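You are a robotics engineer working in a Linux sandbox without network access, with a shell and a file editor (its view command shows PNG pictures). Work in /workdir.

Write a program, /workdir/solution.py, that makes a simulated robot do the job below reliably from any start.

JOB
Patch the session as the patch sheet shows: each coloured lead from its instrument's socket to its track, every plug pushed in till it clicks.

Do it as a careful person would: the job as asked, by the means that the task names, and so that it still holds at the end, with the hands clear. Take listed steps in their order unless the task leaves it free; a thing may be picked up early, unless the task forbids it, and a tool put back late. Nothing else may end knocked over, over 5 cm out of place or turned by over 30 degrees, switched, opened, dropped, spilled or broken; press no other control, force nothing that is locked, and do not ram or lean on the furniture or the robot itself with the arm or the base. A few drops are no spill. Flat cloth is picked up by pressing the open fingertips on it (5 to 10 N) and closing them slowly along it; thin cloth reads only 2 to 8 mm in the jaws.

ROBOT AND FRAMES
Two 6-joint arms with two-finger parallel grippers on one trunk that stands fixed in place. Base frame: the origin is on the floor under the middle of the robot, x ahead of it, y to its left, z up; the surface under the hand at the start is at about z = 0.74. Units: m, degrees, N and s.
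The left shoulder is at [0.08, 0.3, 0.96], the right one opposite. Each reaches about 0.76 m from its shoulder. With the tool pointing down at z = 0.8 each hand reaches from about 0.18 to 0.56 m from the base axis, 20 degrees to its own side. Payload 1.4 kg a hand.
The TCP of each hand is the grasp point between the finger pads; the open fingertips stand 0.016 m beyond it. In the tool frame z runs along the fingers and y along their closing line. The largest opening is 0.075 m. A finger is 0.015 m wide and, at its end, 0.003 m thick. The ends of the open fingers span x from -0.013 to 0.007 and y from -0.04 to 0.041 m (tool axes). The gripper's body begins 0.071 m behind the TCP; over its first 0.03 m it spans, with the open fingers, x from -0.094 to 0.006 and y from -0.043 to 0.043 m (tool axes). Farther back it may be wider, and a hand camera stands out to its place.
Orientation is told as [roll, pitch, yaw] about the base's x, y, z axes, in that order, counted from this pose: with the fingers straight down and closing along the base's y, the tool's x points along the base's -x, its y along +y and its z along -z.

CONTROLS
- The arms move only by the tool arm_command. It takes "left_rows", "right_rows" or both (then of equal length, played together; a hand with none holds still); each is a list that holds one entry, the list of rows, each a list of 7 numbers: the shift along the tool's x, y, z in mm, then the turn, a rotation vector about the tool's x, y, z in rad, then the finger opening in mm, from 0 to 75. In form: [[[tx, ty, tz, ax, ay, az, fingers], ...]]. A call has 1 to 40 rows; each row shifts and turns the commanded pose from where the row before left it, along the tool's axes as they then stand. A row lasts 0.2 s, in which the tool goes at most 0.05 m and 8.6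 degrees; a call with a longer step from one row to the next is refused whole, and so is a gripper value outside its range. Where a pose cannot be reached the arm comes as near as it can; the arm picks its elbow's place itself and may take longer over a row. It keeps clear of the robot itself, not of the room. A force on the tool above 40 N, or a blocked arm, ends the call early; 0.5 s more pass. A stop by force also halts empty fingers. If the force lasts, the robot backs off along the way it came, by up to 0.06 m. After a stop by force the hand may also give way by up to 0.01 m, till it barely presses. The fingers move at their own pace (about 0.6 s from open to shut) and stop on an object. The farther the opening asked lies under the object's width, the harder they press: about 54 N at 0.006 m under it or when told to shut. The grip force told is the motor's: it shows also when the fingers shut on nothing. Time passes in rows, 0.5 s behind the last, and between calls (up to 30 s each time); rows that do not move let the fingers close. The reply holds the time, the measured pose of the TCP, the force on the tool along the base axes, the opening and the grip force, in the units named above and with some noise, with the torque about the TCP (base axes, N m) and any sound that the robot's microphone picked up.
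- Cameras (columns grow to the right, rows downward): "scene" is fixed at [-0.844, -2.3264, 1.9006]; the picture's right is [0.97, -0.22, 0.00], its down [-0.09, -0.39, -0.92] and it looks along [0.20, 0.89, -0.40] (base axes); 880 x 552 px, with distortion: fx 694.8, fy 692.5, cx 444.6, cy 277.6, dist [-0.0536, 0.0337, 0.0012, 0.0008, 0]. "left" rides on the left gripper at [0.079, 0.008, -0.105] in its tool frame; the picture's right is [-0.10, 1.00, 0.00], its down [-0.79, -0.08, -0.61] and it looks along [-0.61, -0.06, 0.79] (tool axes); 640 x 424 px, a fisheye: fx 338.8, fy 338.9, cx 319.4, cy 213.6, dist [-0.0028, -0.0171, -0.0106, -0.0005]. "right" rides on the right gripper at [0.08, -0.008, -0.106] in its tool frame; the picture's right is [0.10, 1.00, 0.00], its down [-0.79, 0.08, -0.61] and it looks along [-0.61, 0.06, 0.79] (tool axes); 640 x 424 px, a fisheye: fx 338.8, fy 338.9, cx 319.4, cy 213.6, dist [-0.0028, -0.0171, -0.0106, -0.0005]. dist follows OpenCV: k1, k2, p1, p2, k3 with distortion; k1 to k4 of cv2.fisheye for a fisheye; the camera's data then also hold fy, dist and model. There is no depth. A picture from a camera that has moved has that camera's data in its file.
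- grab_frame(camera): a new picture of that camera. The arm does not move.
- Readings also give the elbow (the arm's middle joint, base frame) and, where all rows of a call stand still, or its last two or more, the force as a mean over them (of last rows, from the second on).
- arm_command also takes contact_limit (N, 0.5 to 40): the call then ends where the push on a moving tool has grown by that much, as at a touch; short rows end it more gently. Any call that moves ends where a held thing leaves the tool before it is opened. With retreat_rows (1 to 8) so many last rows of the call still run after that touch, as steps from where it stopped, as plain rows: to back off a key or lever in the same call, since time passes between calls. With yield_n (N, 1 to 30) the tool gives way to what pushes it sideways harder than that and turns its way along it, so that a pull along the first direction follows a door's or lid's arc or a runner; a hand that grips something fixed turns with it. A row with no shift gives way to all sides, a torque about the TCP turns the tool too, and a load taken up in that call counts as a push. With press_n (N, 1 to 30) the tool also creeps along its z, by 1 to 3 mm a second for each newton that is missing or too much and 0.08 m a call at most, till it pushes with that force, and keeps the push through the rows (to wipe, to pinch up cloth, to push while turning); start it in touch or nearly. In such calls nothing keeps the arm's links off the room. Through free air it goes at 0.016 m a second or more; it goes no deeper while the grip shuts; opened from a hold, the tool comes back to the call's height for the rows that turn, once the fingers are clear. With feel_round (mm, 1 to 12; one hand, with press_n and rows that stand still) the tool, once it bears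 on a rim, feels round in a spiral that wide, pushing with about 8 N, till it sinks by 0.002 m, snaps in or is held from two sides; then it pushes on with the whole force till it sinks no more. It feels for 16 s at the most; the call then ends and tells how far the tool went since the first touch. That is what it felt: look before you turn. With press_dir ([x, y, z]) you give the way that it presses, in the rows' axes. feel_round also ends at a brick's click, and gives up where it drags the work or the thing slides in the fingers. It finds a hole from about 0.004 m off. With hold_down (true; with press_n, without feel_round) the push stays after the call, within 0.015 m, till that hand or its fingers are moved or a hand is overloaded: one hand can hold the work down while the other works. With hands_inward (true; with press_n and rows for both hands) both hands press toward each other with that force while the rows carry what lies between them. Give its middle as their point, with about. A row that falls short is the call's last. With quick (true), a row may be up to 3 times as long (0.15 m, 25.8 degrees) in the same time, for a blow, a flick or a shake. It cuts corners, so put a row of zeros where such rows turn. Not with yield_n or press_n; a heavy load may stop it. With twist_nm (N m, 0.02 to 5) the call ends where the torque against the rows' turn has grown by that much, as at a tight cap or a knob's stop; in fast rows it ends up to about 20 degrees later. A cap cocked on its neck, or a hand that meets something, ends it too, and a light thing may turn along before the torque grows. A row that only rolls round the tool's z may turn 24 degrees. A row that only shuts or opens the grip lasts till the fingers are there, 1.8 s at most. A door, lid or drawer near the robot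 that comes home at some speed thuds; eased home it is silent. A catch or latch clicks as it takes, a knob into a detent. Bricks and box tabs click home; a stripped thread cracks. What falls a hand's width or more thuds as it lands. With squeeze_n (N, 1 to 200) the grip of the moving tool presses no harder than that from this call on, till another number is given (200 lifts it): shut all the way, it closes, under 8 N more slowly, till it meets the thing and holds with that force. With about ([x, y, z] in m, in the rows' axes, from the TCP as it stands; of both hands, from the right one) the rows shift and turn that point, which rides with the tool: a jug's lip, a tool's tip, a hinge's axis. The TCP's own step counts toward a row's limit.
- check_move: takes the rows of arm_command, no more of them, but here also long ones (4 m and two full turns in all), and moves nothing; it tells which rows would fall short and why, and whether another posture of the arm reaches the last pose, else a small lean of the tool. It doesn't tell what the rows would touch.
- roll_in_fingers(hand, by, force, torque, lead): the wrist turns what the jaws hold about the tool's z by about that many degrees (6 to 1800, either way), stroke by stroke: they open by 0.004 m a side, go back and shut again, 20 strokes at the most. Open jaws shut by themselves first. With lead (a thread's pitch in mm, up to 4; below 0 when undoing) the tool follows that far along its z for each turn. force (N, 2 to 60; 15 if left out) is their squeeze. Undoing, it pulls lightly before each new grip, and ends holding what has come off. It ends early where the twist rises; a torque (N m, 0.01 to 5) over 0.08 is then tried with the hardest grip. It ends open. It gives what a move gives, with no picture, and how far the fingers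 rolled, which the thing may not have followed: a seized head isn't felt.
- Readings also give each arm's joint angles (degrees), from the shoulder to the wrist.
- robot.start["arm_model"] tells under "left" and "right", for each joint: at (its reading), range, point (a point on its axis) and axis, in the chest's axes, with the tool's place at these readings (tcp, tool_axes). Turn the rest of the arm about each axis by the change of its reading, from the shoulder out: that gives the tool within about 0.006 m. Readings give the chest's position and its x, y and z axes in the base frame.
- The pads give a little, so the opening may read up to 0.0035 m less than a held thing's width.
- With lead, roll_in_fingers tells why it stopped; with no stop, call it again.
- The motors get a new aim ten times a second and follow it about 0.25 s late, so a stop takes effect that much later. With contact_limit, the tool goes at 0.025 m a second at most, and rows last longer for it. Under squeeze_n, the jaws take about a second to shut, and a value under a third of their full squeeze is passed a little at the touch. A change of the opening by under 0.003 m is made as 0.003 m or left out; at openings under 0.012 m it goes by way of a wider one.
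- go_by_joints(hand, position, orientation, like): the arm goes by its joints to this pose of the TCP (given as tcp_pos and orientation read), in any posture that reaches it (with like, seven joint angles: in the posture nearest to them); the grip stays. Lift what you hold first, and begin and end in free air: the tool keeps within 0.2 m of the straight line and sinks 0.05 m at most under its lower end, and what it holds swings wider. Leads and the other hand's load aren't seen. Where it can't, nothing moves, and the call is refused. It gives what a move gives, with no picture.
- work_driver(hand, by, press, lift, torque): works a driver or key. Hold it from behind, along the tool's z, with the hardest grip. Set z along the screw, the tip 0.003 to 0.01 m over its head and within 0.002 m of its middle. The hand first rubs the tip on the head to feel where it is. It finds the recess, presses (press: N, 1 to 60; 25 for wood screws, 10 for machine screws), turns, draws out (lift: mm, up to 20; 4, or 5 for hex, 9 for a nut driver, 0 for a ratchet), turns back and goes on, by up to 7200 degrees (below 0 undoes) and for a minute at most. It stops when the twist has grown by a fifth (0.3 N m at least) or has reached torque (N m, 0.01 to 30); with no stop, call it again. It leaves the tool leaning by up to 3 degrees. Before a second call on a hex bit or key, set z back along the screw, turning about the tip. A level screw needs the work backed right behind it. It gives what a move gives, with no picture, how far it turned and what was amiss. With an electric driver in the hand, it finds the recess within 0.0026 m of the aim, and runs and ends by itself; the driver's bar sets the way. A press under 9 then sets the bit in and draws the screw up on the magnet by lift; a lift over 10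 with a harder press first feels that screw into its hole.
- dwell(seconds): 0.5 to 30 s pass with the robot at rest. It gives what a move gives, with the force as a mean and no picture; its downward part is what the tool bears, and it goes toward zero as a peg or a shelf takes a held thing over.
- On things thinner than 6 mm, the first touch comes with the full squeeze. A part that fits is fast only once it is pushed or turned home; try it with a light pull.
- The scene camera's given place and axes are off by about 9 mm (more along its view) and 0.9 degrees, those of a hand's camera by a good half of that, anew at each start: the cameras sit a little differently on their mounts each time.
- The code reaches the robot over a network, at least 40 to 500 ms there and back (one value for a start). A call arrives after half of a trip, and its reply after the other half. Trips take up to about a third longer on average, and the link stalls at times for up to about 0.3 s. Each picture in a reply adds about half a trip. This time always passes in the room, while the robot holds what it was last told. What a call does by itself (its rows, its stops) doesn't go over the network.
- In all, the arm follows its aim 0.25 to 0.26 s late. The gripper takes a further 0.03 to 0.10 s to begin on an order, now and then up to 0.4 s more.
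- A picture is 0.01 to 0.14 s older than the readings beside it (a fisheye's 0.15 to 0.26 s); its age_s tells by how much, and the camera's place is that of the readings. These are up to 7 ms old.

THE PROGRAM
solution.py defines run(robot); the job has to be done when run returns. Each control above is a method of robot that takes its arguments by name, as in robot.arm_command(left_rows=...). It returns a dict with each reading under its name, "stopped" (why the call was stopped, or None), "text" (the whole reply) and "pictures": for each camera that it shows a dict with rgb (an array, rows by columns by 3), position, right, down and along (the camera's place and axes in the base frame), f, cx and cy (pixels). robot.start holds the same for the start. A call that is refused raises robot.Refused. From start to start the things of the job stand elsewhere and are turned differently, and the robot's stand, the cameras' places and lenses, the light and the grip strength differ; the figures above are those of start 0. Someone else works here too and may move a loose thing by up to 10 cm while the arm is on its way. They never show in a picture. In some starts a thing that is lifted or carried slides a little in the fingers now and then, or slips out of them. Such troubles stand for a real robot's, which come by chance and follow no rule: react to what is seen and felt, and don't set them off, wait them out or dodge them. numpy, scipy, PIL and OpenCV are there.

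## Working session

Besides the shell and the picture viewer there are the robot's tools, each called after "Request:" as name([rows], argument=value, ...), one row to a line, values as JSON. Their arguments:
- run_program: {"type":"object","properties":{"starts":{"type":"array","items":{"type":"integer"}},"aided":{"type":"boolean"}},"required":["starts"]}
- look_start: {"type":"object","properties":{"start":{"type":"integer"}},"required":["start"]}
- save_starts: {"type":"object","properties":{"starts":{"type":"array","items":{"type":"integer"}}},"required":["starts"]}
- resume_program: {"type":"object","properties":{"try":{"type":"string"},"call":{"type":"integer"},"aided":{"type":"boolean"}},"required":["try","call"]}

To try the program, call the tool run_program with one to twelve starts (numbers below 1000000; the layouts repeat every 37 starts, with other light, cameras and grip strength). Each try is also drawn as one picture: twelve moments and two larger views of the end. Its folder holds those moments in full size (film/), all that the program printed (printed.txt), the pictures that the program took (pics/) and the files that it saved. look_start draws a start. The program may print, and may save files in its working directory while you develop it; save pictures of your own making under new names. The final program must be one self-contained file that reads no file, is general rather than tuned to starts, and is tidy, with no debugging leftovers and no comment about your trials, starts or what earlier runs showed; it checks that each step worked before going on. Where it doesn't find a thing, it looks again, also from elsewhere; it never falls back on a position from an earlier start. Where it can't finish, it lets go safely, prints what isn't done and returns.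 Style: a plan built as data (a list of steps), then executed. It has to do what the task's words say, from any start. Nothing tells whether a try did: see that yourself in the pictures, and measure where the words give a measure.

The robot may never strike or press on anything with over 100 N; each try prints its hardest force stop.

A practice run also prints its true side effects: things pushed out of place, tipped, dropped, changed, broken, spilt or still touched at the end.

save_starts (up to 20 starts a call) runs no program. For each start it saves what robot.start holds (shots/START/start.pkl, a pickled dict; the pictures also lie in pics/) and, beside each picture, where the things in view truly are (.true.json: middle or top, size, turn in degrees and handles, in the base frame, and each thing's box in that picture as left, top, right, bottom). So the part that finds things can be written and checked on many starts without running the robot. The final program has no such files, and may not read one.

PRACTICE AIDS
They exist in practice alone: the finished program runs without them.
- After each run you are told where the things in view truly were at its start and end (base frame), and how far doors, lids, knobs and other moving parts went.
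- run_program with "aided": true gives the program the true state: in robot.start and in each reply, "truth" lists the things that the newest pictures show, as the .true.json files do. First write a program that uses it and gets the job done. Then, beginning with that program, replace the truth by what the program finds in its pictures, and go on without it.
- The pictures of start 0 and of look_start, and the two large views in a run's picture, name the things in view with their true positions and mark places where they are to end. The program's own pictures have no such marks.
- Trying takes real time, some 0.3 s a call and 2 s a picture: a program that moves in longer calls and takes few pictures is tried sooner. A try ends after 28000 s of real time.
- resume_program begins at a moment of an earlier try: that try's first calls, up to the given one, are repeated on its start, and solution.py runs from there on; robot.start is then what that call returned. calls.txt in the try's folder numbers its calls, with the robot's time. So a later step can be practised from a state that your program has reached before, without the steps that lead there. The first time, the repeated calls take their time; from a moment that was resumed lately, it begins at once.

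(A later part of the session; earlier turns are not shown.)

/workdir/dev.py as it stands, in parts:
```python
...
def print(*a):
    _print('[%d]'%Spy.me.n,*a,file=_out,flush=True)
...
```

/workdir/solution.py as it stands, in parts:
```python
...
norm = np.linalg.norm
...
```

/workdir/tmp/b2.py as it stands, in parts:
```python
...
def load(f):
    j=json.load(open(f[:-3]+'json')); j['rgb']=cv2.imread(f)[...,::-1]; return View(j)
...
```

View /workdir/tmp/o.png

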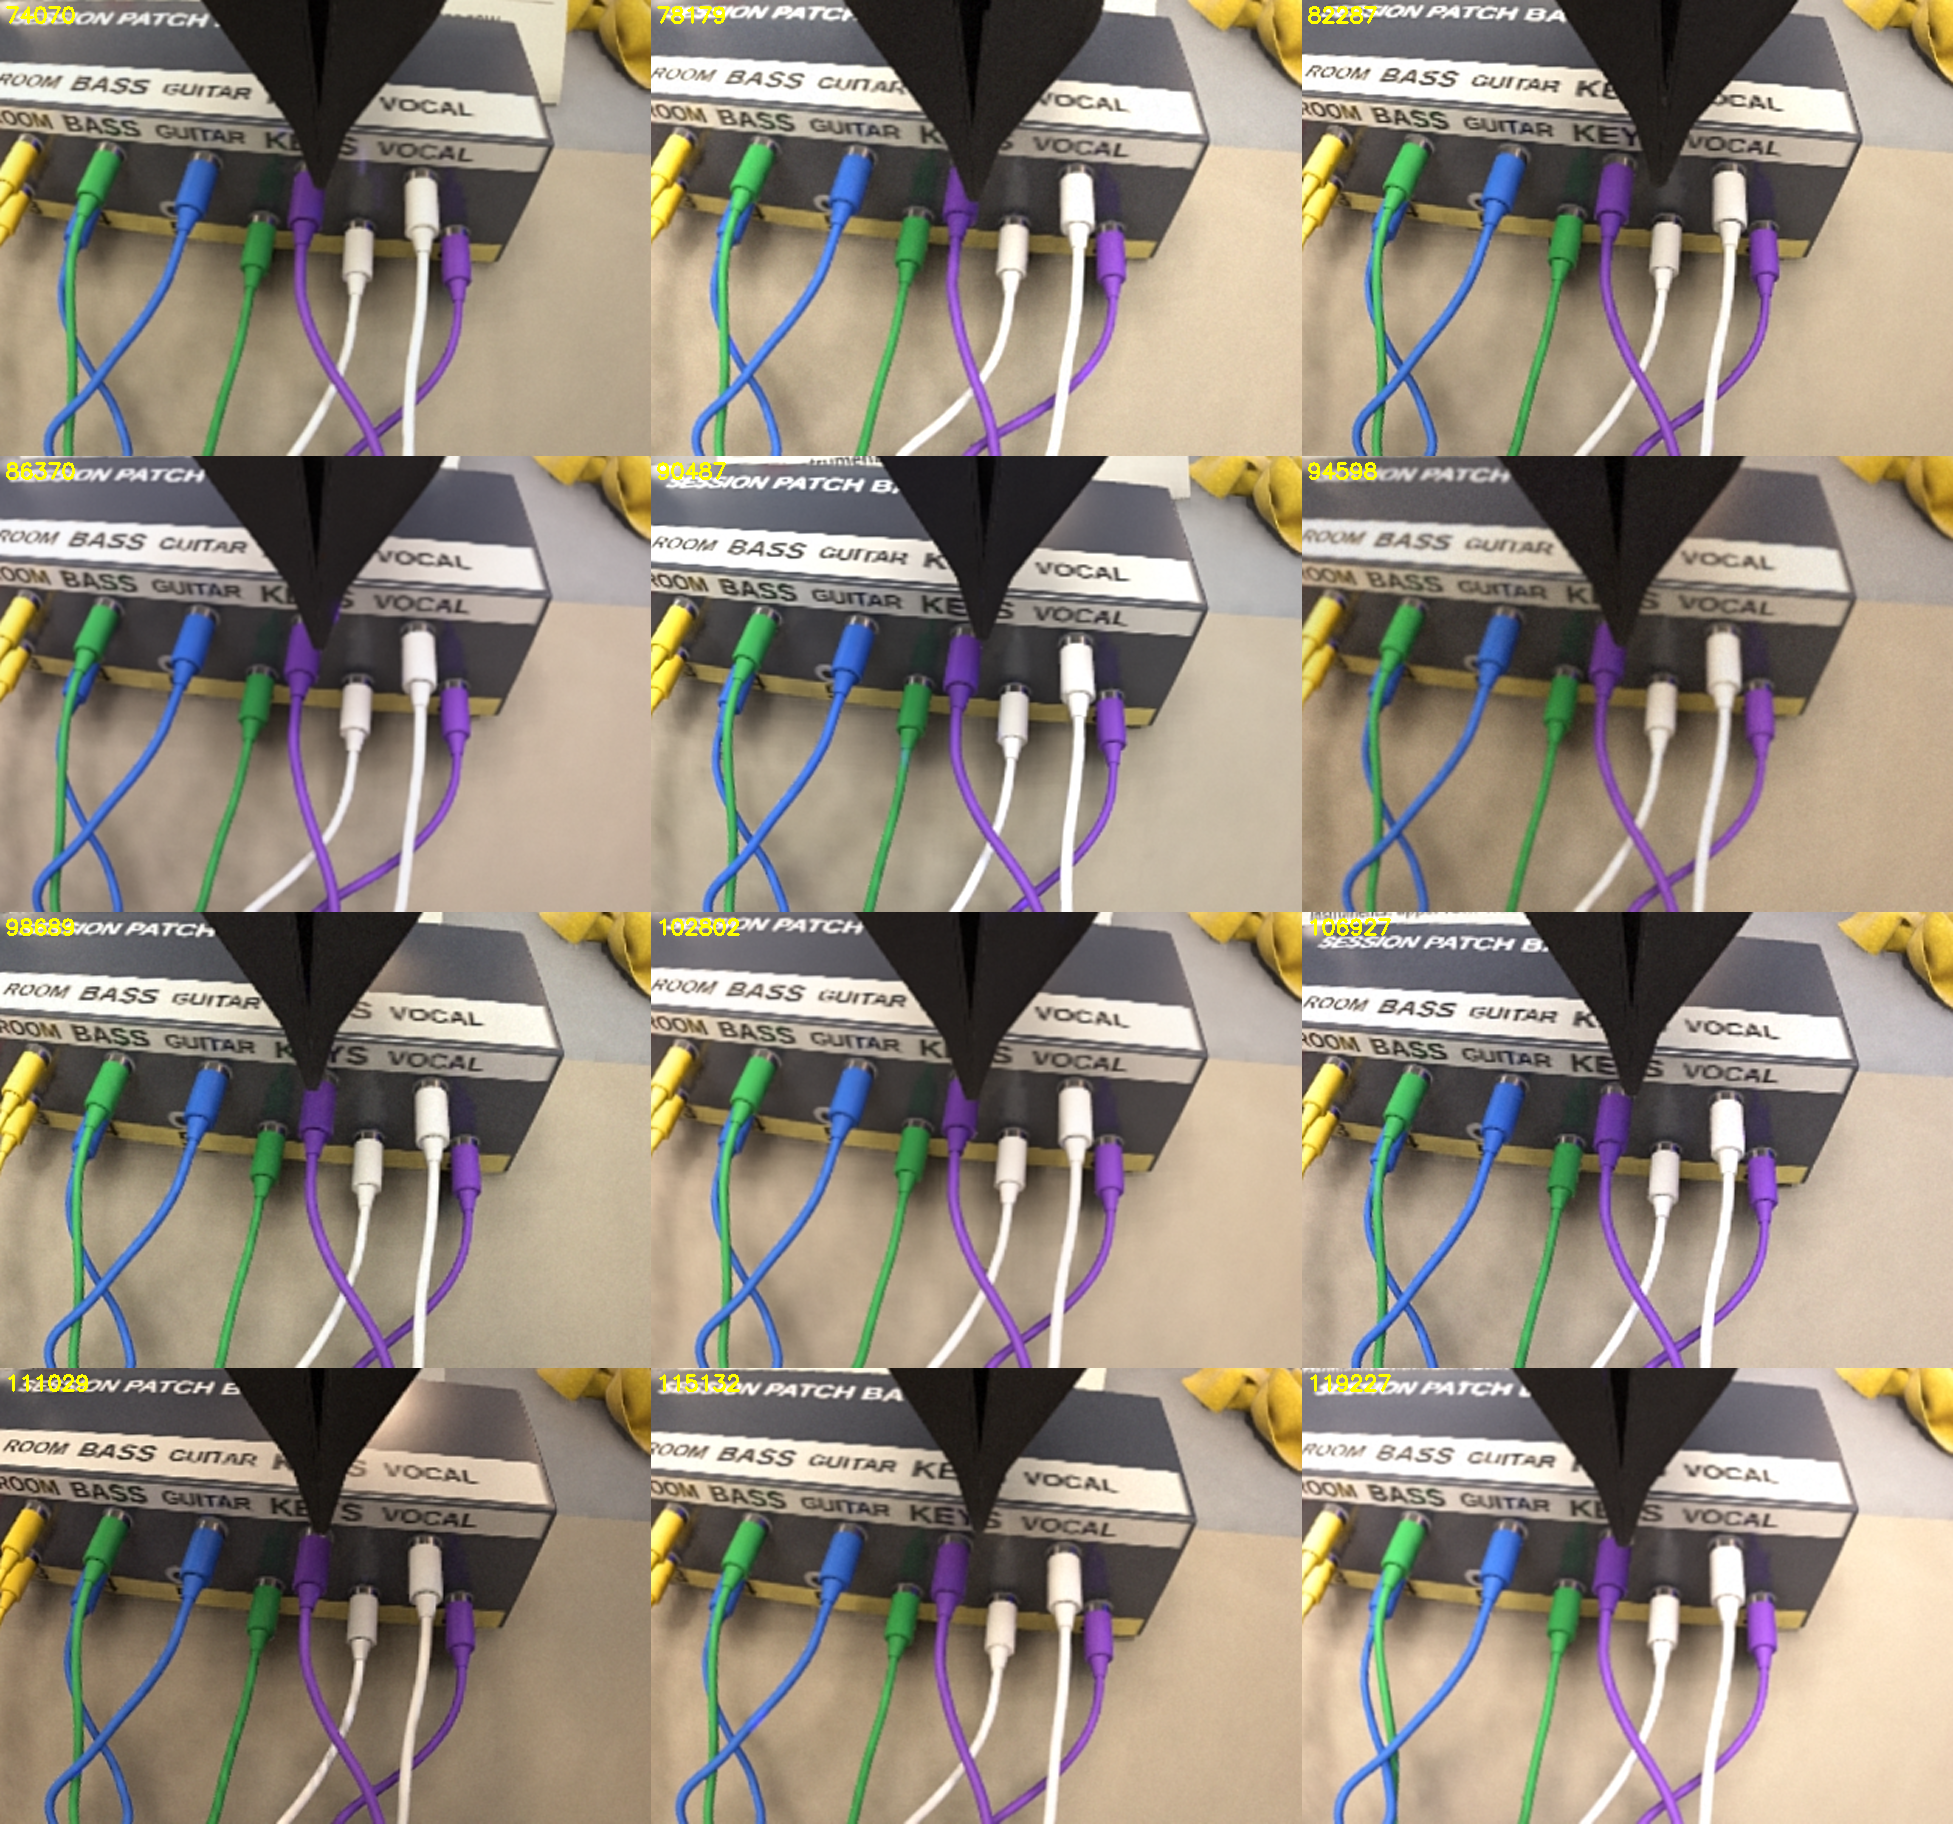

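```bash
cd /workdir; python3 - <<'EOF'
import cv2,glob,json,numpy as np
ims=[]
for s in (78179,82287,86370,94598,106927,115132):
    d=f'/workdir/runs/034_start{s}'
    fs=sorted(glob.glob(d+'/pics/*.png'),key=lambda p:int(p.split('/')[-1].split('_')[0]))[3:]
    calls=[l.split() for l in open(d+'/calls.txt')]; grabs=[int(c[0]) for c in calls if c[3]=='grab_frame']
    js=[json.load(open(f[:-3]+'json')) for f in fs]
    first=next(k for k in range(len(fs)) if 'left' in fs[k]); ref=next(k for k in range(first,len(fs)) if 'right' in fs[k])
    for k in range(ref+1,len(fs)):
        if 'right' in fs[k] and np.linalg.norm(np.array(js[k]['position'])-js[ref]['position'])<0.02 and np.dot(js[k]['along'],js[ref]['along'])>0.995:
            print(s,fs[k].split('/')[-1],'moves since the picture before:',grabs[k]-grabs[k-1]-1)
            im=cv2.imread(fs[k])[::-1,::-1][150:424].copy(); cv2.putText(im,f'{s} {grabs[k]}',(5,22),0,0.7,(0,255,255),2); ims.append(im)
while len(ims)%3: ims.append(0*ims[0])
cv2.imwrite('/workdir/tmp/o.png',np.vstack([np.hstack(ims[k:k+3]) for k in range(0,len(ims),3)]))
EOF
cmp solution.py solution_v27.py && grep -c "" solution.py
```

```text
78179 219_right.png moves since the picture before: 21
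78179 530_right.png moves since the picture before: 11
78179 614_right.png moves since the picture before: 21
82287 532_right.png moves since the picture before: 21
86370 465_right.png moves since the picture before: 15
94598 155_right.png moves since the picture before: 11
106927 431_right.png moves since the picture before: 15
106927 469_right.png moves since the picture before: 15
115132 472_right.png moves since the picture before: 18
115132 744_right.png moves since the picture before: 14
2024
```

View /workdir/tmp/o.png

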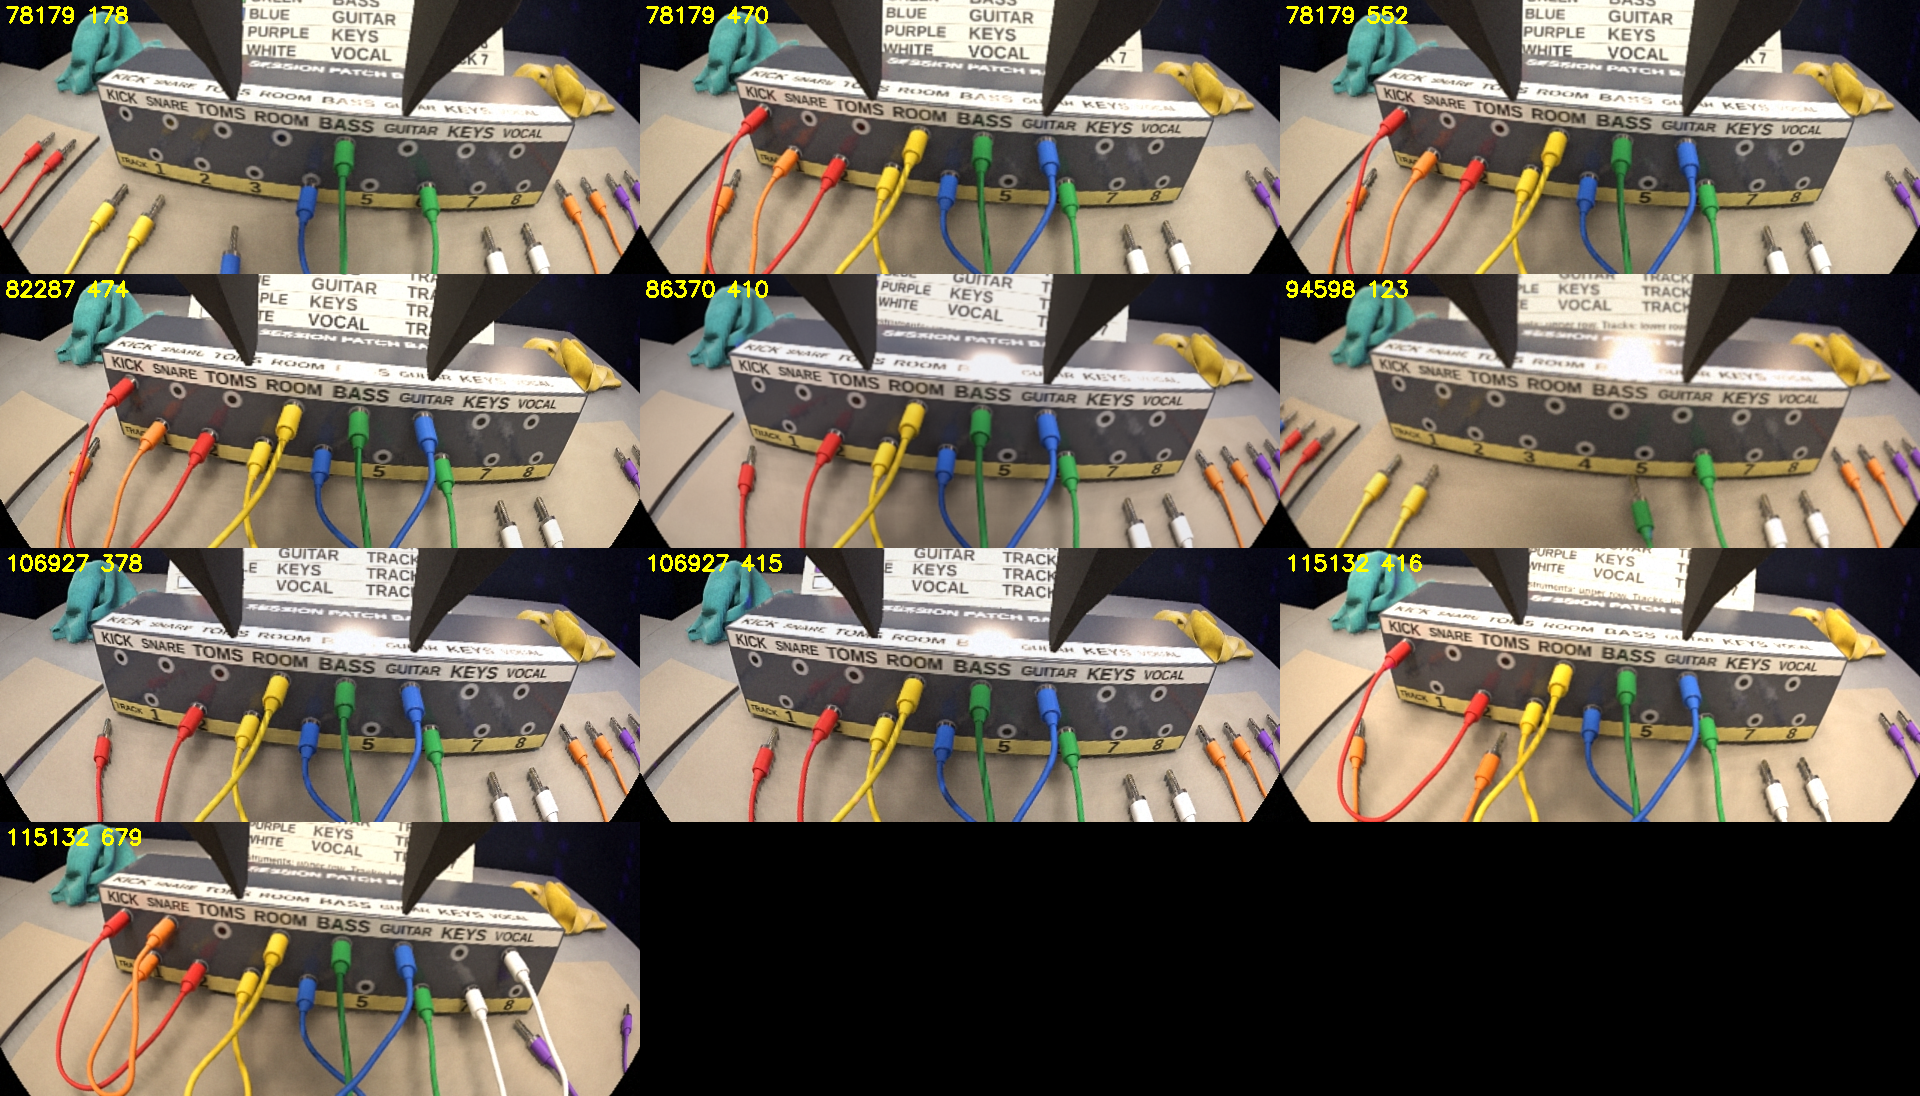

